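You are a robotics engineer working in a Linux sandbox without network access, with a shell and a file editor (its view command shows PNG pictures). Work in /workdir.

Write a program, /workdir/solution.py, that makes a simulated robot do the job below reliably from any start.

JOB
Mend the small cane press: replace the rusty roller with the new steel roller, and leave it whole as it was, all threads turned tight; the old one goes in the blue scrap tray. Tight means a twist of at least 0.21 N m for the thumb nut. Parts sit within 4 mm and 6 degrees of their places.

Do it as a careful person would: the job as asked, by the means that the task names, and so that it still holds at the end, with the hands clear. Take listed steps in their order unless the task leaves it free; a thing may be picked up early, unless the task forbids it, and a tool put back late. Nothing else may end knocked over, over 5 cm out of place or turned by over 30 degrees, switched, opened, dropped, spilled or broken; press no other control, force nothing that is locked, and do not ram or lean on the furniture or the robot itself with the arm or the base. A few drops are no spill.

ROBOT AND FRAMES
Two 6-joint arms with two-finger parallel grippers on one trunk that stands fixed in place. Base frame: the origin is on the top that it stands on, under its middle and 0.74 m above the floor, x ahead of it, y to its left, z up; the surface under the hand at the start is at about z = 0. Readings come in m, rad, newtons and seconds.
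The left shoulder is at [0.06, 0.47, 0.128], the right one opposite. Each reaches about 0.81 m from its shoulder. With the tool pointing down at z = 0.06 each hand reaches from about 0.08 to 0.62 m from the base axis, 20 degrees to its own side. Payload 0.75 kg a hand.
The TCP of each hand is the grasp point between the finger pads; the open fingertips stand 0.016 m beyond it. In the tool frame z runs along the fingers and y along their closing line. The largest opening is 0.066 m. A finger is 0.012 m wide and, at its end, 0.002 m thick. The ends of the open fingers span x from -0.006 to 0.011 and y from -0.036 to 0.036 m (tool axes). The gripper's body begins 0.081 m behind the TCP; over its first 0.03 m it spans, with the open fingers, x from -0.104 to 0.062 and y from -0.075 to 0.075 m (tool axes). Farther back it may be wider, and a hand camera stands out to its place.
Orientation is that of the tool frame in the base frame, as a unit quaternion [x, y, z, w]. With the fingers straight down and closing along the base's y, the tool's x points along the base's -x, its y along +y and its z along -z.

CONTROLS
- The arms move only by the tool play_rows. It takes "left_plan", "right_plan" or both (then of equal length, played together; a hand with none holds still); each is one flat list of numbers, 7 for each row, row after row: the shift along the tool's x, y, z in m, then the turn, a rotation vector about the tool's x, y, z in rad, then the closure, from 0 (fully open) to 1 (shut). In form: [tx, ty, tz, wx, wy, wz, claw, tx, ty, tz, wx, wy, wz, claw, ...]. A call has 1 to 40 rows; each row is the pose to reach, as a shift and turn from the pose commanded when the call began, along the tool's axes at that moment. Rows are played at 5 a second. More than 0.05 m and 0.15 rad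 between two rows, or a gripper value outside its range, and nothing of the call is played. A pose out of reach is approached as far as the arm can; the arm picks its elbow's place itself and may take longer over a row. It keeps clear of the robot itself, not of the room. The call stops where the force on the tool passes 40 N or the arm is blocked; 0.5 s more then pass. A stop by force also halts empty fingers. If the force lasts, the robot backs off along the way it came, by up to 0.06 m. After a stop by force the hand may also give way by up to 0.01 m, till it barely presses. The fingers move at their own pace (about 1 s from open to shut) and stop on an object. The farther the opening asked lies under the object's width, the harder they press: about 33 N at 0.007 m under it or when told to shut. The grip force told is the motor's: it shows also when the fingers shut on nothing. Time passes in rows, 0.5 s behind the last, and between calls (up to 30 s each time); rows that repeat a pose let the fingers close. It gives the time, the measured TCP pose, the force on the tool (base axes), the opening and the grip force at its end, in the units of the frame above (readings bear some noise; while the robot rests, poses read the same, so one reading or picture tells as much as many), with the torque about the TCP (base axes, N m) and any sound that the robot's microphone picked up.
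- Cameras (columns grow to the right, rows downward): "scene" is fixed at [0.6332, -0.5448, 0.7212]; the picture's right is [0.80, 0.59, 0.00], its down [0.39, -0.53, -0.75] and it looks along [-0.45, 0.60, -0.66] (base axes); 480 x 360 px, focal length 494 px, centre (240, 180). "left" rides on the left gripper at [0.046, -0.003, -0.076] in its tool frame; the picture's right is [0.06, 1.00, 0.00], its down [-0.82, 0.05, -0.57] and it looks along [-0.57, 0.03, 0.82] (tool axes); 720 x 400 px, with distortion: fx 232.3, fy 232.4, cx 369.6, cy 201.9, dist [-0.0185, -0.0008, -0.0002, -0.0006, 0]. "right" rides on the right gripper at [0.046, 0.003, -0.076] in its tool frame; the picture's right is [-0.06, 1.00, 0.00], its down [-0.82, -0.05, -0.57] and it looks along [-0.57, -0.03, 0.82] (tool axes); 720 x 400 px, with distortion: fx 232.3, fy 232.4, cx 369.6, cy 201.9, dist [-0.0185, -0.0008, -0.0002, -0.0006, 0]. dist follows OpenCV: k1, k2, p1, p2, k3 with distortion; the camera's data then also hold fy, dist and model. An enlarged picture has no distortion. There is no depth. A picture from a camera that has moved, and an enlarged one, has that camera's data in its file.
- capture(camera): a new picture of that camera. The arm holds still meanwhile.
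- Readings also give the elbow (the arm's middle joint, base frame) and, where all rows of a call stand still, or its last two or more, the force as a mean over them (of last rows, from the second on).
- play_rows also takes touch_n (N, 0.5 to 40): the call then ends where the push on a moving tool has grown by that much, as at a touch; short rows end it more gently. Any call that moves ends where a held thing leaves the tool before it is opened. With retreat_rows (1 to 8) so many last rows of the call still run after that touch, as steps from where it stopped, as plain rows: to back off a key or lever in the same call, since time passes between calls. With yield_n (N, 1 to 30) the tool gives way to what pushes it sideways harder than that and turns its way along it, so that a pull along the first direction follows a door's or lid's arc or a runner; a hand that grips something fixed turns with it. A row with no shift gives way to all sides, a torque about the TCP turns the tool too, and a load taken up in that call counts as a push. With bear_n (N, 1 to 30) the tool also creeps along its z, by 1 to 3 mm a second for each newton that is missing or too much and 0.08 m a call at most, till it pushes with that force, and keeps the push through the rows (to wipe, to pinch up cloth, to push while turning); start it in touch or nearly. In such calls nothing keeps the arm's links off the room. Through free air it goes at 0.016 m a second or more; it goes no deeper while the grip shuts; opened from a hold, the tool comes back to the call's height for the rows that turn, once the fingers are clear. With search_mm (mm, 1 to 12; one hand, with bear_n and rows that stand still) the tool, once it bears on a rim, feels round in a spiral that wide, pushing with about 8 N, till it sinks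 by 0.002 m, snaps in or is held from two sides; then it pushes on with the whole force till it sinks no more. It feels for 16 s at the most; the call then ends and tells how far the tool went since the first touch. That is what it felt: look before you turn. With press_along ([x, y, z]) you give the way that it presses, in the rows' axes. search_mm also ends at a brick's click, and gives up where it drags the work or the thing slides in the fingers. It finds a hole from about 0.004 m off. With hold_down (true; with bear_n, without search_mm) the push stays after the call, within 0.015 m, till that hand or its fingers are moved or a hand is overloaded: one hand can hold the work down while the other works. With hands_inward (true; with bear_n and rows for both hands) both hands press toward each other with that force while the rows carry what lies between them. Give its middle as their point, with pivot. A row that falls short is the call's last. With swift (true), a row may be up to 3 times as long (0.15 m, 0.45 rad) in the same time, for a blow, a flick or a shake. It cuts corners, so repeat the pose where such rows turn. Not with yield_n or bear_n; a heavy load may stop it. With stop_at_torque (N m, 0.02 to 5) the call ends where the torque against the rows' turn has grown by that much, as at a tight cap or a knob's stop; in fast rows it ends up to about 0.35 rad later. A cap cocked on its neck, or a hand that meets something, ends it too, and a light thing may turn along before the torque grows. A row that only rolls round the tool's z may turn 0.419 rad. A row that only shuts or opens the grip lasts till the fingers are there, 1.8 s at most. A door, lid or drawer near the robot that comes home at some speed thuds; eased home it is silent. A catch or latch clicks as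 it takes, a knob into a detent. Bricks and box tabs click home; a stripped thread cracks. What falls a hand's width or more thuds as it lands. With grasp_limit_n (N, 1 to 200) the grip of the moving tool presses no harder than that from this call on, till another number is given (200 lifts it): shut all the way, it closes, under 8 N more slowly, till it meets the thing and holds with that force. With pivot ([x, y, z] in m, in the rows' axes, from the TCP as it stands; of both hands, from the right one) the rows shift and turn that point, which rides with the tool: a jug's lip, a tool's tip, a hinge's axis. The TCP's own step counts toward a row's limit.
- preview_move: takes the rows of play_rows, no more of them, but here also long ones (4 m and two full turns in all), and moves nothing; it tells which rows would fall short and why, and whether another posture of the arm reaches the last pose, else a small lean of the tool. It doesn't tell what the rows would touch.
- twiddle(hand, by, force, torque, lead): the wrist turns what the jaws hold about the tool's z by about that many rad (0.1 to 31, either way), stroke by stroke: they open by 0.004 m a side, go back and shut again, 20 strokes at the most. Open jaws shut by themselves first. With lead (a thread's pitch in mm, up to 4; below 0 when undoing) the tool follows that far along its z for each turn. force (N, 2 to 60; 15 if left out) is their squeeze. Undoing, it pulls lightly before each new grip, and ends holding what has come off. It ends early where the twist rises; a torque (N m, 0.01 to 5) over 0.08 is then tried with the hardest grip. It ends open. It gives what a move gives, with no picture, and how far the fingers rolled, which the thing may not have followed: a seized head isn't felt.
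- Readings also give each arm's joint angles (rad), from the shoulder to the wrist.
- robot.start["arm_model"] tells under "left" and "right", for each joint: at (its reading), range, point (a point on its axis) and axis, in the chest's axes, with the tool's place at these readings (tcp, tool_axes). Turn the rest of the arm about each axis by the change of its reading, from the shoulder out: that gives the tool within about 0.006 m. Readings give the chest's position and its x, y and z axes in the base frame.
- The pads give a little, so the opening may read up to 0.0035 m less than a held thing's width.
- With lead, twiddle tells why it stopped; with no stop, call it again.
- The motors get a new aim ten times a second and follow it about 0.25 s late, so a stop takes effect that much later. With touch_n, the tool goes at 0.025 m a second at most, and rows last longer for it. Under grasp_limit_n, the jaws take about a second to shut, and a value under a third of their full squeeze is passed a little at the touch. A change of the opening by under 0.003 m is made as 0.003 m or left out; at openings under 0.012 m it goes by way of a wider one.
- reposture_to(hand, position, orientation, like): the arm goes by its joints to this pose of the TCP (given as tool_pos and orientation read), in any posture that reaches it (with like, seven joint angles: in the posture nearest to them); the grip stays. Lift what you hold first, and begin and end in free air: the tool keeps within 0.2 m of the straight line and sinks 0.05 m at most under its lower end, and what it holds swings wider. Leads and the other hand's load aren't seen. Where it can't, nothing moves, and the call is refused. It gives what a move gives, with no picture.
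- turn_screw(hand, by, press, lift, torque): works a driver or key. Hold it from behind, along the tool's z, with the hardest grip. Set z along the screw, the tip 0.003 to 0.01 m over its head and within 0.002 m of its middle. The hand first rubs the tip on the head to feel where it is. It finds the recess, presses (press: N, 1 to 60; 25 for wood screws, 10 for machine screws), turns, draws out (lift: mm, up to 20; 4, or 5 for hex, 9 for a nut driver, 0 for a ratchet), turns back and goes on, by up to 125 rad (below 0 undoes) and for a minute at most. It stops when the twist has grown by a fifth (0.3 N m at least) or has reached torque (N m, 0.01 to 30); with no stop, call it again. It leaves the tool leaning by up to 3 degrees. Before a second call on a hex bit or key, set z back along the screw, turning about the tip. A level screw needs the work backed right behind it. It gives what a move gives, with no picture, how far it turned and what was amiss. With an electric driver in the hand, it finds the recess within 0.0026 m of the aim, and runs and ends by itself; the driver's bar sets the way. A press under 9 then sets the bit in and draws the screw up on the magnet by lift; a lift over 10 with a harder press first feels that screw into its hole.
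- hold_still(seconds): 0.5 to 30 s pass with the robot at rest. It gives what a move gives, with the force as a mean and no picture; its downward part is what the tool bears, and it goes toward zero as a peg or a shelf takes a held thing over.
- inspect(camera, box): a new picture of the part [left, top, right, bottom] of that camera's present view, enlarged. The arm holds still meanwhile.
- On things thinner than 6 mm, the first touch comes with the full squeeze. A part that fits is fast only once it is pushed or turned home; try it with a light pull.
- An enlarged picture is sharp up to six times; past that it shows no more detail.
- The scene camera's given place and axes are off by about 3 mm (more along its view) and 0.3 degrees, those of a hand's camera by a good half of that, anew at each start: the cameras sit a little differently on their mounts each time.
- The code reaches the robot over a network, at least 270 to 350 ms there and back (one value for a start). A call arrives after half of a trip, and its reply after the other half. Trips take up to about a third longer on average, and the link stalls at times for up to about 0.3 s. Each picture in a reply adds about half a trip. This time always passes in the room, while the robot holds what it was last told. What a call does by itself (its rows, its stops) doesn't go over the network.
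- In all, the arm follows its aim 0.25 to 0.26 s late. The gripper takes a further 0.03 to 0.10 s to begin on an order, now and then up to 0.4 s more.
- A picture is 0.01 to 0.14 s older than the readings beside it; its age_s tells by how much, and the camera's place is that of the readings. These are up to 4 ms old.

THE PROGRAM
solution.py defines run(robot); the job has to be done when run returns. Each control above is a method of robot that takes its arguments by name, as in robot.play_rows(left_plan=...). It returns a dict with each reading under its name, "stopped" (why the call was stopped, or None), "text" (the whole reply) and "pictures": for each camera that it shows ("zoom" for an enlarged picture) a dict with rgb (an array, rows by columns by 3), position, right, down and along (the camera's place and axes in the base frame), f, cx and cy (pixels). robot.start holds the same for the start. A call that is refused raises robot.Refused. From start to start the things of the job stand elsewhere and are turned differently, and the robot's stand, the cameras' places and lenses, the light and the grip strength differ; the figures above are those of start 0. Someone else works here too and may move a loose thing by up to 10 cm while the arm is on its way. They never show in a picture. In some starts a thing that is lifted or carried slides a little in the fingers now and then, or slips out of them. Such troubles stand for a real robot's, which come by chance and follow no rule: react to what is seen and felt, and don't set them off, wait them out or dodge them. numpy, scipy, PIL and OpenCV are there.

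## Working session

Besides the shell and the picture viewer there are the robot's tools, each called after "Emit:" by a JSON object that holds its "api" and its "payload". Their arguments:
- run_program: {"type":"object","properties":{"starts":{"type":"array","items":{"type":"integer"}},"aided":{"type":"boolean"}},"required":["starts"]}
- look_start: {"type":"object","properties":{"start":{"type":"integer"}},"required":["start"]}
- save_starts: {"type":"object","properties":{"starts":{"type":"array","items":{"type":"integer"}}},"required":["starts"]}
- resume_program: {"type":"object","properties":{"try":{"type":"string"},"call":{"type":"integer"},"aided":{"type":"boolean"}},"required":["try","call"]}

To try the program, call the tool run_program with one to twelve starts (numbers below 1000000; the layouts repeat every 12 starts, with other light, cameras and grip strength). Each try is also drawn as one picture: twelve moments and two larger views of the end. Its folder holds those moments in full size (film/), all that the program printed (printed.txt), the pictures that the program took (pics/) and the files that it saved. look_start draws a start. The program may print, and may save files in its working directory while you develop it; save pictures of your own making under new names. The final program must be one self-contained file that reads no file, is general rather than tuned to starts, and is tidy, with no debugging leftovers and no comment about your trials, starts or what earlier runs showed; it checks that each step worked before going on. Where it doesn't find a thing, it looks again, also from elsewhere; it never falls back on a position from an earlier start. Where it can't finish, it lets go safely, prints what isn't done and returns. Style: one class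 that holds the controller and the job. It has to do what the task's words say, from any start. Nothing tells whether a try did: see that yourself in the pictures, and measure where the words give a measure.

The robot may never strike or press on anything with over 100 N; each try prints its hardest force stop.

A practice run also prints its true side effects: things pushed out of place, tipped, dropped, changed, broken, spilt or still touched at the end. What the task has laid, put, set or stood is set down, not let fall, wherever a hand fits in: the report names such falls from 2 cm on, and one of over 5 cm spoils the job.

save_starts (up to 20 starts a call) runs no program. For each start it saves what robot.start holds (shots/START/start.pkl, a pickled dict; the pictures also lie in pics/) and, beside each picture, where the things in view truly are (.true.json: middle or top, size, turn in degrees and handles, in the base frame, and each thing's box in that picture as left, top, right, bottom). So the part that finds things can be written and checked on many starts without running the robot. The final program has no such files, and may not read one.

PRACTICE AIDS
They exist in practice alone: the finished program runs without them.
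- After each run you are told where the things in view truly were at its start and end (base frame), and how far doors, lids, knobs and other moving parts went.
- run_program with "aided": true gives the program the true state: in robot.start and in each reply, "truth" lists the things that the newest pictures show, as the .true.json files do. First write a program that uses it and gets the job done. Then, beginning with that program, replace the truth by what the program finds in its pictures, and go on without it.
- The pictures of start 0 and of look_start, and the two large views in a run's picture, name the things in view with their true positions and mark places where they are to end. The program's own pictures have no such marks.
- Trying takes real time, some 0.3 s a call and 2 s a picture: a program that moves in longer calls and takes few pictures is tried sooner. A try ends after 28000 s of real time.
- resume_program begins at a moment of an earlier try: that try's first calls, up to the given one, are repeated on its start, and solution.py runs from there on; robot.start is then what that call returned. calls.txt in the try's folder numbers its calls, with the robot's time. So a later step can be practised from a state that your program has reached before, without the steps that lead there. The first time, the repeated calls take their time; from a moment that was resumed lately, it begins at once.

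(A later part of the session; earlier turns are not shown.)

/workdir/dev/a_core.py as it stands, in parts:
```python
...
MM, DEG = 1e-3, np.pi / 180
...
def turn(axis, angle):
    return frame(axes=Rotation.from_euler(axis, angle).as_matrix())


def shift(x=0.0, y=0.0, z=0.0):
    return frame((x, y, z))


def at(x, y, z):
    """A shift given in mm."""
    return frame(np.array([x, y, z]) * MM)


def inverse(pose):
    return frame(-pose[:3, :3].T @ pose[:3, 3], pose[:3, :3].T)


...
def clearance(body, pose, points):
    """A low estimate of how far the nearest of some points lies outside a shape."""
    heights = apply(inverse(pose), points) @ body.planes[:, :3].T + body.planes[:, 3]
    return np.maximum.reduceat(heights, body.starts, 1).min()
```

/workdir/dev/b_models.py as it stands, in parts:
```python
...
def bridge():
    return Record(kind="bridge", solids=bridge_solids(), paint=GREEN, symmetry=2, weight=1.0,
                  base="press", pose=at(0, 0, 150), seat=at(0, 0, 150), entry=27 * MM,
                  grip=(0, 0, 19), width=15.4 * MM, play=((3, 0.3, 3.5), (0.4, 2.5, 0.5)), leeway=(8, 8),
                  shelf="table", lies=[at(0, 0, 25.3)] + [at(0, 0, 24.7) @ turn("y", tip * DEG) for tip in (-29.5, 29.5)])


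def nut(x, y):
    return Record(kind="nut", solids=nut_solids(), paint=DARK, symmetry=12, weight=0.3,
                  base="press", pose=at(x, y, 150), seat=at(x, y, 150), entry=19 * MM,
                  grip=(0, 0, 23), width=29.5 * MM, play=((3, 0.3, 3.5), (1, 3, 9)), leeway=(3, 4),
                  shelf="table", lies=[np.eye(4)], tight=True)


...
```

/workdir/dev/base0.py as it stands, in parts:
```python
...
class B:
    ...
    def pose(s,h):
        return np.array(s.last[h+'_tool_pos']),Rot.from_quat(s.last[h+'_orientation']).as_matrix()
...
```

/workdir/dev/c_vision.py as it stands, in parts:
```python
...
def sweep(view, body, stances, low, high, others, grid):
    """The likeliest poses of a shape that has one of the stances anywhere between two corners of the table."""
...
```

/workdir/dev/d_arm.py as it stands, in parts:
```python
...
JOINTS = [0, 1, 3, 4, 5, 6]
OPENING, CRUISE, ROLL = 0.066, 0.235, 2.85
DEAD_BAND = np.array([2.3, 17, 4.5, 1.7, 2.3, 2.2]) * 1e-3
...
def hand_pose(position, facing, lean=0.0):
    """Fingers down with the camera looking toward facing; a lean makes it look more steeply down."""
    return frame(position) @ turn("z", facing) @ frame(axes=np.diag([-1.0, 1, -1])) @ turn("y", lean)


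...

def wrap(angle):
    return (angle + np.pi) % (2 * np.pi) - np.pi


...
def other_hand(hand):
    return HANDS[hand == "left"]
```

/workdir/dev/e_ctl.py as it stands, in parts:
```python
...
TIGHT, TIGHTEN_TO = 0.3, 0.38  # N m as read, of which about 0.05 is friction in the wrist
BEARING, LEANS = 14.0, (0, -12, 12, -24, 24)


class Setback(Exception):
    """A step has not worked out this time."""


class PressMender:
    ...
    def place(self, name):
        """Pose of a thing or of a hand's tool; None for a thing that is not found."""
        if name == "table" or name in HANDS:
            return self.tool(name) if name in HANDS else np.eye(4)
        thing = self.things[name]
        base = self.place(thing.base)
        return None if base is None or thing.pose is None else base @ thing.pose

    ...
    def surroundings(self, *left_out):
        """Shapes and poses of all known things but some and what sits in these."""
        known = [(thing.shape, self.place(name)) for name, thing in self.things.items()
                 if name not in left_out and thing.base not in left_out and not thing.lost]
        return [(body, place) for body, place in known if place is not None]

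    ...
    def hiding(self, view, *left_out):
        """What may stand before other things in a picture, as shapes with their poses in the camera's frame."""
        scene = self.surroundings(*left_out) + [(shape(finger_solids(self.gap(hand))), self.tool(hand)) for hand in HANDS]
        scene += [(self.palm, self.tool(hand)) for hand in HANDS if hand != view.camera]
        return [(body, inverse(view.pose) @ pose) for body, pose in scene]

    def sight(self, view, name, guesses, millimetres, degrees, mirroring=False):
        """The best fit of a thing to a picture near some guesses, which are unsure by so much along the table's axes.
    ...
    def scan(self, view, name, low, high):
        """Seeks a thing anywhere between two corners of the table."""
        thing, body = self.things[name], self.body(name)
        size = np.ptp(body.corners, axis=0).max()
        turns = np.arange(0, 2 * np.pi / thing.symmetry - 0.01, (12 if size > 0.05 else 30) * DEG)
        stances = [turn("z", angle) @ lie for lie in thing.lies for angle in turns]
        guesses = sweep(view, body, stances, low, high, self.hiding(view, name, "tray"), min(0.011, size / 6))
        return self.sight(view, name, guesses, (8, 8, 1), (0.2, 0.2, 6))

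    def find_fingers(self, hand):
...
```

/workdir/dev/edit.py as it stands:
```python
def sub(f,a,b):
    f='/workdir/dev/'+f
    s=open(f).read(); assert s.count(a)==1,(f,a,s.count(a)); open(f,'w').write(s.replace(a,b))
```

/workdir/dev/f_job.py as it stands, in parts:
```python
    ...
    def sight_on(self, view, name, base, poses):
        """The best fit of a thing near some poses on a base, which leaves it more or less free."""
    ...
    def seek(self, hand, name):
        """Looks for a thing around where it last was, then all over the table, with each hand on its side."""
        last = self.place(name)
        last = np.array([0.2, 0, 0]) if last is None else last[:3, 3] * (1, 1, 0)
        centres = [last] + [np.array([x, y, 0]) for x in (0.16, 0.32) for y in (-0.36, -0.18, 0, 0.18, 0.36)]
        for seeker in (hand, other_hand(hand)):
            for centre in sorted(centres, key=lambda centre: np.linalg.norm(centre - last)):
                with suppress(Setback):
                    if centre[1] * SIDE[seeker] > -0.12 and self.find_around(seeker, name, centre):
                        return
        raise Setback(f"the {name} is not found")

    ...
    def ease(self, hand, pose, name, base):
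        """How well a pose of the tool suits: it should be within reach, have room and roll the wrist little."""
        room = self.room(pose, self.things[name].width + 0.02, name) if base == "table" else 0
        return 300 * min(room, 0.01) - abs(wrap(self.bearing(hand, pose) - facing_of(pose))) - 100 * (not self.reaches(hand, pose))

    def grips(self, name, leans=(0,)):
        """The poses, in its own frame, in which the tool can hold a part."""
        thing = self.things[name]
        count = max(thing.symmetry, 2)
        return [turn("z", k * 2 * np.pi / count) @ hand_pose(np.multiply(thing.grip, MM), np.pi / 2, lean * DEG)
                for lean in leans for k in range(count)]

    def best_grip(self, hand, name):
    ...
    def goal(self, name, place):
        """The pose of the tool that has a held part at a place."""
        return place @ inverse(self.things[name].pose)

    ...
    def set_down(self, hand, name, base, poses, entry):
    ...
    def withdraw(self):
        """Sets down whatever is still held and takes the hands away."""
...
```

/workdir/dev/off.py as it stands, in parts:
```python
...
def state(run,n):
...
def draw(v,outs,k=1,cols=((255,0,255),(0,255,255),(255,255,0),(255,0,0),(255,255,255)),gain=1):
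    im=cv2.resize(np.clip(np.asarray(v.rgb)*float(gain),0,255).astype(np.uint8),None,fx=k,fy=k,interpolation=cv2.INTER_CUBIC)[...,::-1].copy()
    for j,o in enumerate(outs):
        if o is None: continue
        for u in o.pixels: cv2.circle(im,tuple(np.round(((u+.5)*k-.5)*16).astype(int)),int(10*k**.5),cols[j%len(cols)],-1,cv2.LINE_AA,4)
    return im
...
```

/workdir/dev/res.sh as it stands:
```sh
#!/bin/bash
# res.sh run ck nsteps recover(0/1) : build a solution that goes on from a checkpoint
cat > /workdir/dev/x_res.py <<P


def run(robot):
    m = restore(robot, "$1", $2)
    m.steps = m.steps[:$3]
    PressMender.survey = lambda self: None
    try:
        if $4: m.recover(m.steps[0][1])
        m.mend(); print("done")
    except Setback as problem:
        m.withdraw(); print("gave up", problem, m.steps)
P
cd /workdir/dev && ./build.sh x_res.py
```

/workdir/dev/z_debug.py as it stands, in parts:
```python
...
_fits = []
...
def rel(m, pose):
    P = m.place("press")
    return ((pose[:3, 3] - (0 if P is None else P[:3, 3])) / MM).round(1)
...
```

```bash
cd /workdir/dev; sed -n 261,500p f_job.py; cat z_debug.py x_slip.py off.py
```

```text
            if radius:
                pressing = at_height(self.goal(name, place), self.tool(hand)[2, 3] - 0.004)
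                circle = [shift(radius * np.cos(a), radius * np.sin(a)) @ pressing for a in np.arange(12) * 40 * DEG]
                self.play(hand, circle + [pressing], touching=True)
            self.lower(hand, self.goal(name, place), 0.004)
            if abs((self.place(name) - place)[2, 3]) > within:
                self.check_hold(hand, name)
            if (self.place(name) - place)[2, 3] < within:
                return
            if self.askew(name):
                break
        self.bare[np.linalg.norm(TABLE - place[:3, 3] * (1, 1, 0), axis=2) < 0.03] = 0
        raise Setback(f"the {name} does not go down to its place")

    def set_down(self, hand, name, base, poses, entry):
        thing, place = self.things[name], self.bring(hand, name, base, poses, entry)
        if base != "press":
            self.let_down(hand, name, place, 0.007 if base == "rest" else 0.005)
        elif thing.kind == "roller":
            self.enter_slots(hand, name, place)
            self.let_down(hand, name, place, 0.0055)
        else:
            self.let_down(hand, name, place, 0.003, (0.0015, 0.003, 0.0045))
        self.relax(hand)
        self.note(name, base, place if base in ("press", "rest") else self.place(name))
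        self.set_fingers(hand, min(thing.width + 0.018, OPENING))
        self.lift(hand, 0.012)
        self.spot(hand, name)

    # ------------------------------------------------------------ the nuts

    def nut_grip(self, hand, name):
        return hand_pose((self.place(name) @ at(*self.things[name].grip))[:3, 3], facing_of(self.tool(hand)))

    def reach_for_nut(self, hand, name, wrist):
        """Puts the open fingers around a nut on its stud."""
        above = shift(z=0.04) @ self.nut_grip(hand, name)
        self.set_fingers(hand, NUT_OPENING)
        self.approach(hand, hand_pose(above[:3, 3], self.bearing(hand, above)))
        self.spot(hand, name)
        self.roll_to(hand, wrist, NUT_OPENING)
        self.check_press(hand)
        self.settle(hand, shift(z=0.022) @ self.nut_grip(hand, name), 0.002)
        self.move(hand, self.nut_grip(hand, name), 0.008)

    def regrip_nut(self, hand, name, wrist):
        self.roll_to(hand, wrist, NUT_OPENING)
        self.settle(hand, self.nut_grip(hand, name), 0.0018, 0.0025)

    def turn_nut(self, hand, name, way, **options):
        """Turns the nut as far as the wrist goes, down the thread for way 1 and up for -1; tells whether it was stopped."""
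        thing, before = self.things[name], self.wrist(hand)
        stopped = self.roll_to(hand, way * ROLL, 0, **options)["stopped"]
        self.check_grip(hand, name)
        height = (thing.pose - thing.seat)[2, 3] - (self.wrist(hand) - before) / (2 * np.pi) * PITCH
        thing.pose = shift(z=np.clip(height, 0, THREAD)) @ thing.seat
        return bool(stopped)

    def unscrew(self, hand, name):
        """Undoes a nut stroke by stroke, with a light pull after each, till it comes off."""
        thing = self.things[name]
        thing.tight = False
        self.reach_for_nut(hand, name, ROLL)
        for _ in range(12):
            self.regrip_nut(hand, name, ROLL)
            self.turn_nut(hand, name, -1)
            before = self.tool(hand)
            self.move(hand, shift(z=0.007) @ before, touching=True)
            if (self.tool(hand) - before)[2, 3] > 0.0035:
                break
            self.move(hand, before, touching=True)
        else:
            raise Setback(f"the {name} does not come off")
        thing.base, thing.pose = hand, turn("x", np.pi) @ inverse(at(*thing.grip))
        self.move(hand, shift(z=0.035) @ self.tool(hand), 0.008)
        self.check_hold(hand, name)
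        self.roll_to(hand, 0, 0)

    def put_on_stud(self, hand, name):
        """Sets a nut on its stud and starts it on the thread."""
        thing = self.things[name]
        start = shift(z=THREAD) @ thing.seat
        place = self.bring(hand, name, "press", [start @ turn("z", k * 30 * DEG) for k in range(12)], thing.entry - THREAD)
        self.let_down(hand, name, place, 0.003, (0.0015, 0.003, 0.0045))
        if (self.place(name) - place)[2, 3] < -0.003:
            raise Setback(f"the {name} has missed its stud")
        self.move(hand, shift(z=-0.002) @ self.tool(hand), touching=True)
        thing.base, thing.pose = "press", start
        self.turn_nut(hand, name, 1, pace=0.15, stop_at_torque=0.12)

    def tighten(self, hand, name):
        """Turns a nut that bears in small steps while reading the twist; returns the most that it took."""
        self.regrip_nut(hand, name, 0)
        self.set_fingers(hand, 0)
        twists, means = [0.2, 0.2], [0.2]
        while len(means) < 50 and 0.1 < means[-1] < TIGHTEN_TO:
            step = np.clip((TIGHTEN_TO - means[-1]) / 5, 0.012, 0.03)
            twists.append(self.call("play_rows", **{hand + "_plan": [0, 0, 0, 0, 0, step, 1] * 3})[hand + "_wrist_torque"][2])
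            means.append(np.mean(twists[-3:]))
        self.call("play_rows", **{hand + "_plan": [0, 0, 0, 0, 0, 0, 1 - NUT_OPENING / OPENING] * 2})
        self.set_fingers(hand, NUT_OPENING)
        return max(means)

    def screw_down(self, hand, name):
        """Runs a nut down its stud, tightens it, and looks whether it sits on the bridge."""
        thing = self.things[name]
        if self.gap(hand) > thing.width + 0.005 or self.working != hand:
            self.reach_for_nut(hand, name, -ROLL)
        for _ in range(12):
            self.regrip_nut(hand, name, -ROLL)
            if self.turn_nut(hand, name, 1, pace=0.15, stop_at_torque=0.12) and self.tighten(hand, name) > TIGHT:
                break
        else:
            raise Setback(f"the {name} does not get tight")
        self.move(hand, shift(z=0.04) @ self.tool(hand), 0.01)
        self.spot(hand, name)
        thing.tight = (thing.pose - thing.seat)[2, 3] < 0.002
        if not thing.tight:
            raise Setback(f"the {name} stands too high")

    # ------------------------------------------------------------ the job

    def take(self, hand, name):
        """Takes a part up; one that lies beyond the hand's reach is fetched by the other hand."""
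        thing = self.things[name]
        if thing.base == "table" and not self.reaches(hand, self.place(name) @ self.best_grip(hand, name)):
            hand = other_hand(hand)
        if not self.arms[hand].calibrated:
            self.calibrate(hand)
        if thing.kind == "nut" and thing.base == "press":
            self.unscrew(hand, name)
        else:
            self.pick(hand, name)

    def put(self, hand, name, base):
        thing = self.things[name]
        turns = [turn("z", k * 2 * np.pi / thing.symmetry) for k in range(thing.symmetry)]
        if base == "table":
            self.parking[name] = self.free_place(hand, name, self.parking.get(name, self.place(name)))
            self.set_down(hand, name, base, [self.parking[name] @ turned for turned in turns], 0)
        elif base == "rest":
            self.set_down(hand, name, base, [thing.notch], 0.014)
        elif base == "tray":
            self.set_down(hand, name, base, [turn("z", angle) @ at(0, -3, 4) @ thing.lies[0] for angle in (0, np.pi)], 0.035)
        elif thing.kind == "nut":
            self.put_on_stud(hand, name)
        else:
            self.set_down(hand, name, base, [thing.seat @ turned for turned in turns], thing.entry)

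    def is_on(self, name, base):
        """Whether a part is on a base, and in the press also whether it is in its seat or on its thread."""
        thing = self.things[name]
        if thing.base == base == "press":
            return (thing.pose - thing.seat)[2, 3] < THREAD + 0.002 if thing.kind == "nut" else np.allclose(thing.pose, thing.seat)
        return thing.base == base

    def advance(self, hand, name, base):
        """Does the next thing that a part needs on its way to a base; tells whether nothing more is needed."""
        thing = self.things[name]
        self.seek_lost(hand)
        if thing.base in HANDS:
            ready = thing.base == hand and not (base == "press" and self.askew(name))
            self.put(thing.base, name, base if ready else thing.shelf)
        elif not self.is_on(name, base):
            self.take(hand, name)
        elif thing.kind == "nut" and base == "press" and not thing.tight:
            self.screw_down(hand, name)
        else:
            return True
        return False

    def recover(self, name):
        """After a setback, finds out whether the part is still held and raises the hand."""
        thing, hand = self.things[name], self.working
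        self.send(hand, [self.joints(hand)] * 6, touching=True)
        if thing.base == hand and self.slipped(hand, name):
            self.note(name, "table", self.place(name))
            thing.lost = True
        if thing.base != hand:
            self.set_fingers(hand, min(max(self.gap(hand), thing.width) + 0.012, OPENING))
        self.lift(hand, 0.008)
        if thing.base == hand:
            self.check_hold(hand, name)

    def transfer(self, hand, name, base):
        """Takes a part to its place on a base, going on from whatever a setback has left."""
        problem = None
        for _ in range(20):
            try:
                if problem:
                    self.recover(name)
                    problem = None
                if self.advance(hand, name, base):
                    return
            except Setback as setback:
                problem = setback
        raise problem or Setback(f"the {name} does not stay in its place")

    def mend(self):
        self.survey()
        while self.steps:
            self.transfer(*self.steps[0])
            self.steps.pop(0)
        for hand in HANDS:
            self.go_home(hand)

    def withdraw(self):
        """Sets down whatever is still held and takes the hands away."""
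        for hand in (self.working, other_hand(self.working)):
            for name in self.riders(hand):
                for base in (self.things[name].shelf, "table"):
                    with suppress(Setback):
                        if self.things[name].base == hand:
                            self.lift(hand, 0.008)
                            self.put(hand, name, base)
            with suppress(Setback):
                if self.riders(hand):
                    self.lower(hand, at_height(self.tool(hand), 0.02))
            with suppress(Setback):
                self.set_fingers(hand, min(self.gap(hand) + 0.015, OPENING))
                self.go_home(hand)


def run(robot):
    mender = PressMender(robot)
    try:
        mender.mend()
        print("The press is mended and the rusty roller lies in the scrap tray.")
    except Setback as problem:
        mender.withdraw()
        print(f"Gave up because {problem}. Not done:", ", ".join(f"{name} to the {base}" for _, name, base in mender.steps) or "hands home")


import pickle, os, time, functools
np.set_printoptions(precision=2, suppress=True, linewidth=200)
_n = [0, 0]
_log = open("trace.txt", "w")
_fits = []
TRUE = {"new roller": "new steel roller", "top roller": "dark top roller", "rusty roller": "rusty roller", "bridge": "press bridge", "front nut": "thumb nut",
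        "back nut": "thumb nut", "rest": "roller rest", "tray": "blue scrap tray"}
def trace(*a):
    print(f"[{_n[1]}]", *a, file=_log, flush=True)
def twist_text(x):
    return f"{(x[:3]*1000).round(1)} {np.degrees(x[3:]).round(1)}"
def rel(m, pose):
    P = m.place("press")
    return ((pose[:3, 3] - (0 if P is None else P[:3, 3])) / MM).round(1)
def snap(name, view, f):
    im = np.asarray(view.rgb)[..., ::-1].copy()
    if f is not None:
        for u in f.edges.pixels: cv2.circle(im, tuple(np.round(u * 16).astype(int)), 12, (255, 0, 255), -1, cv2.LINE_AA, 4)
        name += "_%02d" % (f.fit * 100)
    _n[0] += 1
    cv2.imwrite(f"s{_n[1]:03d}_{_n[0]:03d}_{name.replace(' ', '')}.jpg", im)
_locate = locate
def locate(view, *a, **k):
    f = _locate(view, *a, **k); _fits.append((view, f)); del _fits[:-40]
    return f
def hook(name):
    def deco(fn):
        orig = getattr(PressMender, name)
        setattr(PressMender, name, lambda self, *a, **k: fn(self, functools.partial(orig, self, *a, **k), *a, **k))
    return deco
@hook("call")
def _(m, go, control, **k):
    _n[1] += 1
    r = go()
    extra = [l for l in r["text"].split("\n") if not l.startswith(("left_", "right_", "chest", "time_s", "left joints allow", "right joints allow")) and "it has an f" not in l and l.strip()]
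    if extra or r["stopped"]: trace("   *", control, "t=%.0f" % r["time_s"], extra)
    if control == "inspect" and os.path.exists("/workdir/dev/KEEP"): checkpoint(m, None)
    return r
@hook("play")
def _(m, go, hand, poses, **k):
    try: return go()
    finally: trace("play", hand, len(poses), "to", rel(m, poses[-1]), "miss", twist_text(to_twist(inverse(poses[-1]) @ m.tool(hand))), "F", m.reading[hand + "_wrist_force"], "gap %.1f" % (m.gap(hand) / MM),
                   "at", rel(m, m.tool(hand)))
@hook("roll_to")
def _(m, go, hand, *a, **k):
    start = m.wrist(hand); r = go()
    trace("roll", hand, "%.2f -> %.2f" % (start, m.wrist(hand)), "gap %.1f" % (m.gap(hand) / MM), "at", rel(m, m.tool(hand)), r[hand + "_wrist_force"], r[hand + "_wrist_torque"])
    return r
@hook("sight")
def _(m, go, view, name, guesses, *a):
    del _fits[:]; best = go()
    shown = best or max((f for _, f in _fits if f and hasattr(f, "paint")), key=lambda f: f.fit, default=None)
    snap(name, view, shown)
    if shown is None: trace("sight", view.camera, name, "none", truth(m, name))
    else: trace("sight", view.camera, name, "" if best else "REJECTED", "fit %.2f least %.2f paint %.2f len %d" % (shown.fit, shown.least, shown.paint, shown.length), "at", rel(m, shown.place), "yaw %.1f" % (heading(shown.place) / DEG),
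          "off " + twist_text(to_twist(inverse(guesses[0]) @ shown.place)) if len(guesses) == 1 else "", truth(m, name))
    return best
@hook("find_fingers")
def _(m, go, hand):
    before = m.arms[hand].to_tool
    try: go()
    finally: snap("fingers", *_fits[-1]); trace("fingers", hand, twist_text(to_twist(inverse(before) @ m.arms[hand].to_tool)), _fits[-1][1] and _fits[-1][1].fit)
@hook("check_press")
def _(m, go, hand):
    before = m.tool(hand); ok = go(); f = _fits[-1][1]; snap("press", *_fits[-1])
    trace("press", hand, "ok" if ok else "NOT FOUND", f and "fit %.2f len %d" % (f.fit, f.length), "change", twist_text(to_twist(inverse(before) @ m.tool(hand))))
    return ok
@hook("check_hold")
def _(m, go, hand, name):
    t = m.things[name]; before = t.pose; del _fits[:]
    try: go()
    finally:
        f = _fits and _fits[-1][1]; _fits and snap("held " + name, *_fits[-1])
        trace("held", name, f and "fit %.2f least %.2f n %d" % (f.fit, f.least, len(_fits)), "change", twist_text(to_twist(t.pose @ inverse(before))), "now", (apply(t.pose, np.multiply(t.grip, MM)) / MM).round(1), "tilt %.1f" % (m.tilt(name) / DEG),
              "at", rel(m, m.place(name)), truth(m, name))
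@hook("let_down")
def _(m, go, hand, name, place, *a):
    try: go()
    finally:
        if "truth" in m.start: m.look_at("scene", name)
        trace("ended", name, "%.1f" % ((m.place(name) - place)[2, 3] / MM), rel(m, m.place(name)), truth(m, name))
@hook("tighten")
def _(m, go, hand, name):
    n = _n[1]; r = go(); trace("tightened", name, "%.2f" % r, "calls", _n[1] - n)
    return r
@hook("advance")
def _(m, go, hand, name, base):
    try: done = go()
    except Setback as e:
        trace("SETBACK", e, truth(m, name)); checkpoint(m, "setback"); raise
    if not done: checkpoint(m, f"{name} on {m.things[name].base}")
    return done
@hook("recover")
def _(m, go, name):
    try: go()
    except Setback as e:
        trace("SETBACK in recover", e); raise
@hook("survey")
def _(m, go):
    go(); trace("parking", {k: rel(m, v) for k, v in m.parking.items()}); checkpoint(m, "survey")
def truth(self, name):
    out = [t for t in self.reading.get("truth", []) if t["name"] == TRUE.get(name, name)]
    press = [t["centre"] for t in self.start.get("truth", []) if t["name"] == "press bridge"]
    zero = np.array(press[0]) * (1, 1, 0) if press else 0
    return " ".join(f"T{((t['centre'] - zero) * 1000).round().astype(int)}/{t['yaw']:.0f}/{t['tilt']}" for t in out)
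def checkpoint(m, name=""):
    d = {k: v for k, v in m.__dict__.items() if k not in ("robot", "start", "palm")}
    d["reading"] = {k: v for k, v in d["reading"].items() if k != "pictures"}
    d["things"] = {n: {k: getattr(t, k) for k in ("base", "pose", "lost", "tight", "measured") if hasattr(t, k)} for n, t in m.things.items()}
    d["start"] = {k: v for k, v in m.start.items() if k != "pictures"}
    d["start"]["pictures"] = {c: {k: (v.shape if k == "rgb" else v) for k, v in p.items()} for c, p in m.start["pictures"].items()}
    pickle.dump((d, _n[1]), open(f"{'st' if name is None else 'ck'}{_n[1]:03d}.pkl", "wb"))
    if name is not None: trace("checkpoint", name, "t=%.0f" % m.reading["time_s"], "cpu %.0f" % time.process_time())
def restore(robot, run, n, kind="ck"):
    m = PressMender.__new__(PressMender)
    d, _n[1] = pickle.load(open(f"/workdir/runs/{run}/{kind}{n:03d}.pkl", "rb"))
    things = catalogue()
    for name, v in d["things"].items():
        things[name].__dict__.update(v)
        t = things[name]
        if t.base == "press" and t.kind != "nut" and np.allclose(t.pose, t.seat, atol=1e-3): t.pose = t.seat
    for p in d["start"]["pictures"].values(): p["rgb"] = np.zeros(p["rgb"], np.uint8)
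    for arm in d["arms"].values(): arm.__dict__.setdefault("calibrated", True)
    m.working, m.steps = "right", list(STEPS)
    m.__dict__.update(d); m.robot, m.things, m.palm = robot, things, shape(palm_solids())
    return m


_dropped = set()
_rng = np.random.default_rng()
@hook("move")
def _(m, go, hand, pose, *a, **k):
    held = m.riders(hand)
    if held and len(m.steps) not in _dropped and 0.025 < (pose - m.tool(hand))[2, 3] < 0.04:
        _dropped.add(len(m.steps)); t = m.things[held[0]]
        if not (t.kind == "nut" and len(m.steps) > 5):
            h = _rng.uniform(0.012, 0.035)
            m.play(hand, [shift(z=h * s) @ m.tool(hand) for s in (.25, .5, .75, 1)])
            m.set_fingers(hand, min(t.width + 0.008, OPENING))
            m.move(hand, shift(z=0.03) @ m.tool(hand)) if False else m.play(hand, [shift(z=0.015 * s) @ m.tool(hand) for s in (1, 2, 3)])
            m.set_fingers(hand, 0); m.look_at("scene", held[0], 0.05)
            trace("DROPPED", held[0], "from %.0f" % (h / MM), truth(m, held[0]))
            raise Setback("test drop")
    return go()
"""offline: state + picture of call n of a run"""
import sys, os, json, glob
sys.path.insert(0,'/workdir/dev')
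from mont import mont
os.makedirs('/tmp/off',exist_ok=True); os.chdir('/tmp/off')
src=''.join(open('/workdir/dev/'+f).read() for f in ['a_core.py','b_models.py','c_vision.py','d_arm.py','e_ctl.py']+sorted(os.path.basename(p) for p in glob.glob('/workdir/dev/f_*.py'))+['z_debug.py'])
exec(compile(src,'sol','exec'))
def trace(*a): print(*a)
def calls(run): return sorted(int(os.path.basename(p)[2:-4]) for p in glob.glob(f'/workdir/runs/{run}/st*.pkl'))
def state(run,n):
    m=restore(None,run,n,'st'); k=calls(run).index(n)
    p=sorted(glob.glob(f'/workdir/runs/{run}/pics/*_zoom.png'),key=lambda s:int(os.path.basename(s).split('_')[0]))[k]
    c=json.load(open(p.replace('.png','.json'))); c['rgb']=cv2.imread(p)[...,::-1].copy()
    pos=np.array(c['position']); cams={h:m.read_tool(h)[:3,3] for h in HANDS}; cams['scene']=np.array(m.start['pictures']['scene']['position'])
    camera=min(cams,key=lambda h:np.linalg.norm(cams[h]-pos))
    v=make_view(c,m.tints[camera]); v.camera=camera
    if camera in HANDS:
        m.arms[camera].seen=v.pose; v.pose,v.doubt=m.camera(camera),m.camera_doubt(camera)
    else: v.pose,v.doubt=m.scene_camera@inverse(camera_pose(m.start['pictures']['scene']))@v.pose,spread(np.eye(4),2.5,.2)
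    return m,v
def draw(v,outs,k=1,cols=((255,0,255),(0,255,255),(255,255,0),(255,0,0),(255,255,255)),gain=1):
    im=cv2.resize(np.clip(np.asarray(v.rgb)*float(gain),0,255).astype(np.uint8),None,fx=k,fy=k,interpolation=cv2.INTER_CUBIC)[...,::-1].copy()
    for j,o in enumerate(outs):
        if o is None: continue
        for u in o.pixels: cv2.circle(im,tuple(np.round(((u+.5)*k-.5)*16).astype(int)),int(10*k**.5),cols[j%len(cols)],-1,cv2.LINE_AA,4)
    return im
def ortho(v,pose,size,scale,gain=1):
    g=np.dstack(np.meshgrid(np.arange(-size,size,1/scale),np.arange(-size,size,1/scale),0.))*MM
    im,_=on_table(v,np.asarray(v.rgb),apply(pose,g)); return np.clip(im*float(gain),0,255).astype(np.uint8)[...,::-1].copy()
```

```bash
cd /workdir/dev; mkdir -p old/v24; cp [a-f]_*.py old/v24/; cat > /tmp/e1.py <<'E'
from edit import sub
sub('b_models.py', '''shelf="table", lies=[at(0, 0, 25.3)] + [at(0, 0, 24.7) @ turn("y", tip * DEG) for tip in (-29.5, 29.5)])''',
 '''shelf="table", lies=[at(0, 0, 25.3), at(0, 0, 24.7) @ turn("y", 29.5 * DEG)])''')
sub('b_models.py', '''shelf="table", lies=[np.eye(4)], tight=True)''',
 '''shelf="table", lies=[at(0, 0, z) @ turn("x", tip * DEG) for z, tip in ((0, 0), (6, 48), (15.5, 90))], tight=True)''')
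sub('e_ctl.py', '''BEARING, LEANS = 14.0, (0, -12, 12, -24, 24)


class Setback(Exception):
    """A step has not worked out this time."""
''', '''BEARING, PAD = 14.0, 6 * MM
LEANS, STEEPEST = (0, -12, 12, -24, 24, -66, 66), 32 * DEG


class Failure(Exception):
    """The job cannot go on."""


class Setback(Failure):
    """A step has not worked out this time."""
''')
sub('e_ctl.py', '''        turns = np.arange(0, 2 * np.pi / thing.symmetry - 0.01, (12 if size > 0.05 else 30) * DEG)
        stances = [turn("z", angle) @ lie for lie in thing.lies for angle in turns]
        guesses = sweep(view, body, stances, low, high, self.hiding(view, name, "tray"), min(0.011, size / 6))
        return self.sight(view, name, guesses, (8, 8, 1), (0.2, 0.2, 6))
''', '''        step, others = 12 if size > 0.05 else 20, self.surroundings(name, "tray")
        stances = [turn("z", angle * DEG) @ lie for tipped, lie in enumerate(thing.lies)
                   for angle in range(0, 360 if tipped else 360 // thing.symmetry, step)]
        guesses = sweep(view, body, stances, low, high, self.hiding(view, name, "tray"), min(0.011, size / 6))
        guesses = [guess for guess in guesses if all(clearance(*other, [(*guess[:2, 3], 0.002)]) > 0 for other in others)]
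        return self.sight(view, name, guesses, (8, 8, 1), (0.2, 0.2, step / 2))
''')
sub('f_job.py', '''        for seeker in (hand, other_hand(hand)):
            for centre in''', '''        for seeker in (hand, other_hand(hand)) * 2:
            for centre in''')
sub('f_job.py', '''raise Setback(f"the {name} is not found")''', '''raise Failure(f"the {name} is not found")''')
sub('f_job.py', '''        """The poses, in its own frame, in which the tool can hold a part."""
        thing = self.things[name]
        count = max(thing.symmetry, 2)
        return [turn("z", k * 2 * np.pi / count) @ hand_pose(np.multiply(thing.grip, MM), np.pi / 2, lean * DEG)
                for lean in leans for k in range(count)]
''', '''        """The poses, in its own frame, in which the tool can hold a part; they lean about the middle of the pads."""
        thing = self.things[name]
        count, middle = max(thing.symmetry, 2), np.multiply(thing.grip, MM) - (0, 0, PAD)
        return [turn("z", k * 2 * np.pi / count) @ hand_pose(middle, np.pi / 2, lean * DEG) @ shift(z=-PAD)
                for lean in leans for k in range(count)]
''')
sub('f_job.py', '''        thing = self.things[name]

        def merit(grip):
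            fitting = self.ease(hand, self.place("press") @ thing.seat @ grip, name, "press") if thing.kind == "roller" else 0
            return self.ease(hand, self.place(name) @ grip, name, thing.base) + 2 * max(fitting, -4) - 8 * abs(grip[2, 0])

        return max(self.grips(name, LEANS if thing.base == "table" else (0,)), key=merit)
''', '''        thing, place, seat = self.things[name], self.place(name), self.place("press") @ self.things[name].seat

        def merit(grip):
            fitting = max(self.ease(hand, seat @ grip, name, "press"), -4) if thing.kind == "roller" else 0
            canted = abs((place @ grip)[2, 1])
            return self.ease(hand, place @ grip, name, thing.base) + 2 * fitting - 8 * (abs(grip[2, 0]) + canted)

        grips = [grip for grip in self.grips(name, LEANS if thing.base == "table" else (0,)) if upright(place @ grip)]
        return max(grips or self.grips(name), key=merit)
''')
sub('f_job.py', '''            self.set_down(hand, name, base, [self.parking[name] @ turned for turned in turns], 0)
''', '''            ground = self.parking[name] @ inverse(thing.lies[0])
            lie = max(thing.lies, key=lambda lie: upright(self.goal(name, lie)))
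            self.set_down(hand, name, base, [ground @ turned @ lie for turned in turns], 0)
''')
sub('f_job.py', '''    except Setback as problem:
        mender.withdraw()''', '''    except Failure as problem:
        mender.withdraw()''')
sub('d_arm.py', '''def wrap(angle):''', '''def upright(pose):
    """Whether the tool leans so little that the hand stays clear of the table."""
    return -pose[2, 2] > np.cos(STEEPEST)


def wrap(angle):''')
sub('d_arm.py', '''OPENING, CRUISE, ROLL = 0.066, 0.235, 2.85''', '''OPENING, CRUISE, ROLL, STEEPEST = 0.066, 0.235, 2.85, 32 * DEG''')
sub('e_ctl.py', '''BEARING, PAD = 14.0, 6 * MM
LEANS, STEEPEST = (0, -12, 12, -24, 24, -66, 66), 32 * DEG
''', '''BEARING, PAD, LEANS = 14.0, 6 * MM, (0, -12, 12, -24, 24, -66, 66)
''')
E
cp /tmp/e1.py ./_e.py && python3 _e.py && sed -i 's/except Setback as problem/except Failure as problem/' res.sh && ./build.sh x_none.py && echo ok
for s in 25 26 28 29 33 35; do grep -E "DROPPED .* nut" ../runs/024_start$s/trace.txt | tail -2; grep -A60 -E "DROPPED .* nut" ../runs/024_start$s/trace.txt | grep "sight" | tail -n +1 | head -3 | cut -c1-170; done
```

```text
ok
[540] DROPPED front nut from 23 T[ 114 -135   14]/42/48 T[105 126  12]/61/0
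[546] sight right front nut none T[ 114 -135   14]/42/48 T[105 126  12]/61/0
[546] sight right front nut  fit 0.46 least 0.43 paint 0.90 len 182 at [ 115.3 -138.1   -0. ] yaw 1.5  T[ 114 -135   14]/42/48 T[105 126  12]/61/0
[547] sight right front nut REJECTED fit 0.20 least 0.19 paint 0.89 len 570 at [ 115.4 -137.4    0.2] yaw 10.3 off [0.  0.7 0.2] [-0.  -0.   8.8] T[ 114 -135   14]/42/48 
[551] DROPPED front nut from 30 T[  23 -157   14]/-5/48 T[104 130  12]/60/0
[557] sight right front nut REJECTED fit 0.19 least 0.13 paint 0.02 len 88 at [ 24.2 -58.9 154.9] yaw 1.3  T[  23 -157   14]/-5/48 T[104 130  12]/60/0
[557] sight right front nut  fit 0.42 least 0.41 paint 0.92 len 186 at [  22.9 -159.5   -0. ] yaw 0.7  T[  23 -157   14]/-5/48 T[104 130  12]/60/0
[558] sight right front nut REJECTED fit 0.23 least 0.23 paint 0.93 len 593 at [  22.8 -159.8    0.7] yaw 0.8 off [-0.1 -0.3  0.7] [-0.   0.   0.1] T[  23 -157   14]/-5/4
[555] DROPPED front nut from 32 T[ 123 -125   12]/0/0 T[-92 153  12]/0/0
[642] DROPPED back nut from 26 T[ 24 -58 162]/25/0 T[-90 131  14]/-75/48
[561] sight right front nut REJECTED fit 0.10 least 0.03 paint 0.03 len 180 at [ 24.5 -57.3 151.2] yaw 1.4  T[ 123 -125   12]/0/0 T[-92 153  12]/0/0
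[561] sight right front nut  fit 0.65 least 0.63 paint 0.98 len 184 at [ 123.6 -125.     0.1] yaw 0.7  T[ 123 -125   12]/0/0 T[-92 153  12]/0/0
[562] sight right front nut  fit 0.74 least 0.74 paint 0.99 len 595 at [ 123.3 -125.3    1.8] yaw 0.3 off [-0.3 -0.3  1.8] [ 0.1 -0.1 -0.4] T[ 123 -125   12]/0/0 T[-92 15
[560] DROPPED front nut from 30 T[ 140 -209   14]/33/48 T[101 126  12]/91/0
[566] sight right front nut none T[ 140 -209   14]/33/48 T[101 126  12]/91/0
[566] sight right front nut  fit 0.40 least 0.34 paint 0.92 len 189 at [ 142.2 -211.1    0.1] yaw -2.0  T[ 140 -209   14]/33/48 T[101 126  12]/91/0
[567] sight right front nut REJECTED fit 0.22 least 0.20 paint 0.93 len 588 at [ 141.9 -212.2    0.6] yaw -7.4 off [-0.3 -1.2  0.5] [-0.   0.  -5.4] T[ 140 -209   14]/33/
[548] DROPPED front nut from 33 T[  78 -125   16]/77/90 T[105 123  12]/60/0
[554] sight right front nut REJECTED fit 0.18 least 0.06 paint 0.03 len 96 at [ 23.6 -58.7 155.9] yaw 0.1  T[  78 -125   16]/77/90 T[105 123  12]/60/0
[554] sight right front nut  fit 0.39 least 0.36 paint 0.72 len 181 at [  72.8 -124.6    0. ] yaw 0.7  T[  78 -125   16]/77/90 T[105 123  12]/60/0
[555] sight right front nut REJECTED fit 0.13 least 0.08 paint 0.66 len 590 at [  74.3 -125.5    0.1] yaw 6.9 off [ 1.4 -0.9  0.1] [-0.  -0.   6.1] T[  78 -125   16]/77/9
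[603] DROPPED front nut from 30 T[ 111 -118   14]/-7/48 T[109 114  12]/60/0
[609] sight right front nut none T[ 111 -118   14]/-7/48 T[109 114  12]/60/0
[609] sight right front nut REJECTED fit 0.26 least 0.21 paint 0.81 len 182 at [ 111.8 -118.1    0. ] yaw 1.0 off [1.2 1.4 0. ] [0. 0. 1.] T[ 111 -118   14]/-7/48 T[109 1
[611] sight right front nut none T[ 111 -118   14]/-7/48 T[109 114  12]/60/0
```

```bash
cd /workdir/dev; cat > t31.py <<'E'
from off import *
import off, time
ims=[]
for s,n,name in ((25,546,'front nut'),(26,557,'front nut'),(29,566,'front nut'),(33,554,'front nut'),(35,609,'front nut'),(28,561,'front nut')):
    run=f'024_start{s}'
    m,v=state(run,n); t=time.time()
    c=m.place(name)[:3,3]
    f=m.scan(v,name,c[:2]-0.13,c[:2]+0.13)
    print(s,'t %.1f'%(time.time()-t), f and 'tilt %.0f'%np.degrees(np.arccos(min(1,f.place[2,2]))), f and rel(m,f.place@at(0,0,12)))
    m2,v2=state(run,n+1)
    g=f and m2.sight_on(v2,name,'table',[f.place])
    if g is None and f: g=off._fits[-1][1]
    im=draw(v2,[g.edges if g else None],gain=1.5); ims.append(im[:,160:560])
cv2.imwrite('/tmp/a.png',np.vstack([np.hstack(ims[:3]),np.hstack(ims[3:])]))
E
OMP_NUM_THREADS=1 python3 t31.py 2>&1 | cut -c1-150
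```

```text
sight right front nut  fit 0.74 least 0.72 paint 0.97 len 205 at [ 105.2 -132.1    6. ] yaw 61.4  T[ 114 -135   14]/42/48 T[105 126  12]/61/0
25 t 4.1 tilt 48 [ 113.1 -136.3   14. ]
sight right front nut  fit 0.36 least 0.35 paint 0.98 len 672 at [ 104.9 -132.3    6.5] yaw 62.3 off [-0.4  0.5  0.2] [-0.1  0.5  0.7] T[ 114 -135   1
sight right front nut  fit 0.65 least 0.64 paint 0.97 len 210 at [  28.8 -148.9    5.9] yaw -27.5  T[  23 -157   14]/-5/48 T[104 130  12]/60/0
26 t 4.3 tilt 48 [  24.7 -156.8   14. ]
sight right front nut  fit 0.45 least 0.37 paint 0.98 len 657 at [  28.5 -148.9    6.4] yaw -26.4 off [-0.2  0.2  0.4] [0.  0.9 0.5] T[  23 -157   14]
sight right front nut  fit 0.69 least 0.66 paint 0.96 len 209 at [ 139.8 -199.8    6. ] yaw 10.6  T[ 140 -209   14]/33/48 T[101 126  12]/91/0
29 t 5.0 tilt 48 [ 141.5 -208.6   14. ]
sight right front nut  fit 0.37 least 0.33 paint 0.98 len 687 at [ 139.4 -199.9    6. ] yaw 12.5 off [-0.5  0.   0.1] [0.1 1.6 1.2] T[ 140 -209   14]/
sight right front nut  fit 0.85 least 0.78 paint 0.99 len 141 at [  89.6 -128.7   15.7] yaw -104.2  T[  78 -125   16]/77/90 T[105 123  12]/60/0
33 t 4.9 tilt 90 [  77.9 -125.8   15.7]
sight right front nut  fit 0.49 least 0.48 paint 0.99 len 534 at [  89.6 -129.3   17. ] yaw -103.6 off [ 0.6  1.4 -0.2] [-0.2  0.5 -0. ] T[  78 -125  
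sight right front nut  fit 0.69 least 0.66 paint 0.97 len 192 at [ 102.8 -123.3    6.1] yaw 121.2  T[ 111 -118   14]/-7/48 T[109 114  12]/60/0
35 t 4.5 tilt 48 [ 110.5 -118.7   14.1]
Traceback (most recent call last):
  File "/workdir/dev/t31.py", line 10, in <module>
    m2,v2=state(run,n+1)
          ~~~~~^^^^^^^^^
  File "/workdir/dev/off.py", line 11, in state
    m=restore(None,run,n,'st'); k=calls(run).index(n)
  File "sol", line 1549, in restore
FileNotFoundError: [Errno 2] No such file or directory: '/workdir/runs/024_start35/st610.pkl'
```

View /tmp/a.png

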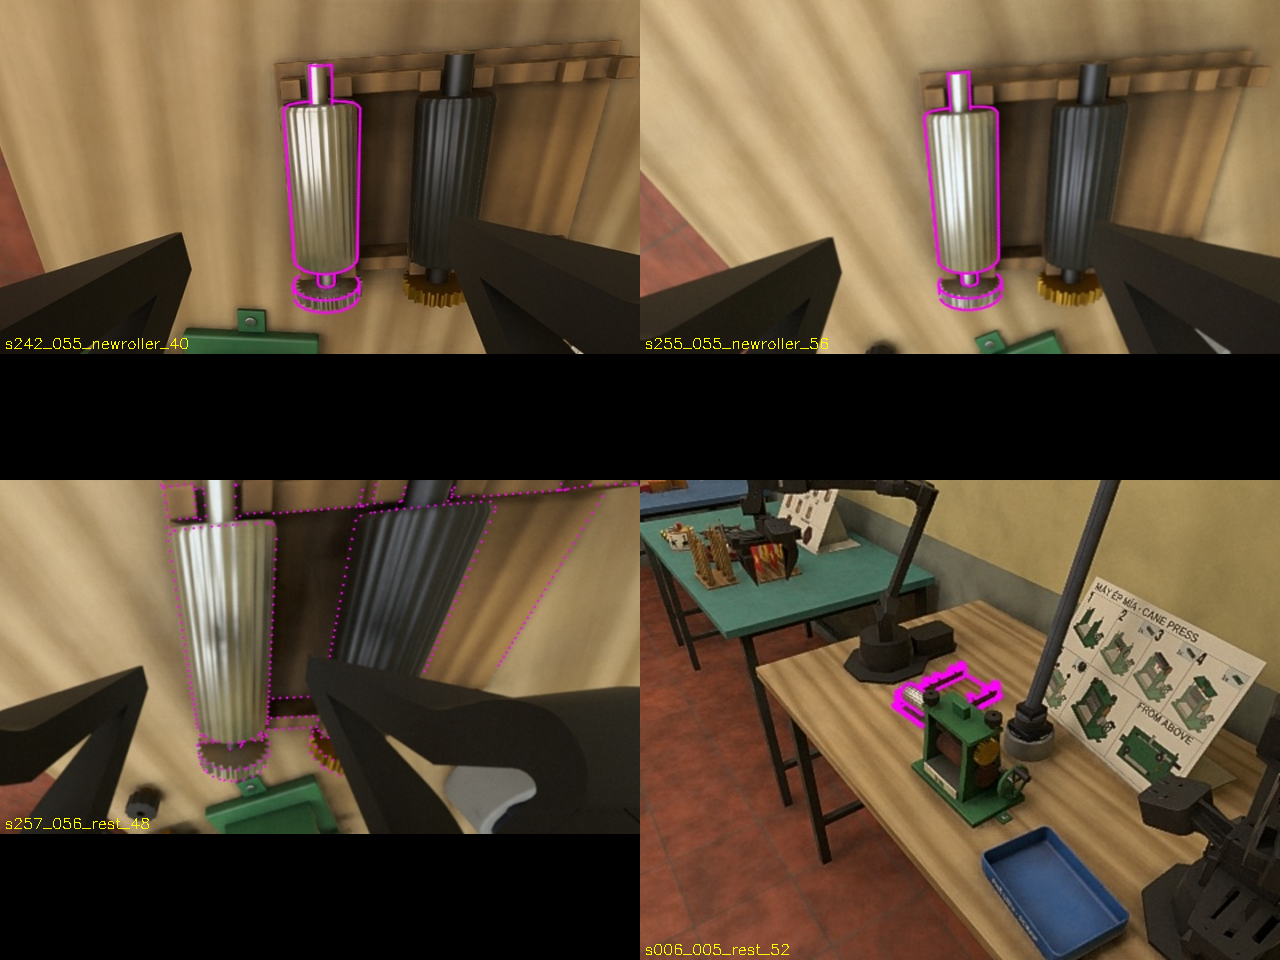

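```bash
cd /workdir/dev; sed -i "s/,(35,609,'front nut')//; s/ims.append(im\[:,160:560\])/ims.append(np.vstack([draw(v2,[],gain=2)[:,160:560],im[:,160:560]]))/; s/np.vstack(\[np.hstack(ims\[:3\]),np.hstack(ims\[3:\])\])/np.hstack(ims[:4])/" t31.py; OMP_NUM_THREADS=1 python3 t31.py 2>&1 | tail -3 | cut -c1-150; ls -l /tmp/a.png
```

```text
sight right front nut  fit 0.67 least 0.64 paint 0.98 len 184 at [ 123.5 -125.     0.1] yaw 29.4  T[ 123 -125   12]/0/0 T[-92 153  12]/0/0
28 t 4.7 tilt 0 [ 123.5 -125.    12.1]
sight right front nut  fit 0.75 least 0.71 paint 0.99 len 597 at [ 123.3 -125.3    1.8] yaw 30.3 off [-0.4 -0.2  1.7] [-0.  -0.1  0.9] T[ 123 -125   1
-rw-r--r-- 1 agent agent 1522191 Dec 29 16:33 /tmp/a.png
```

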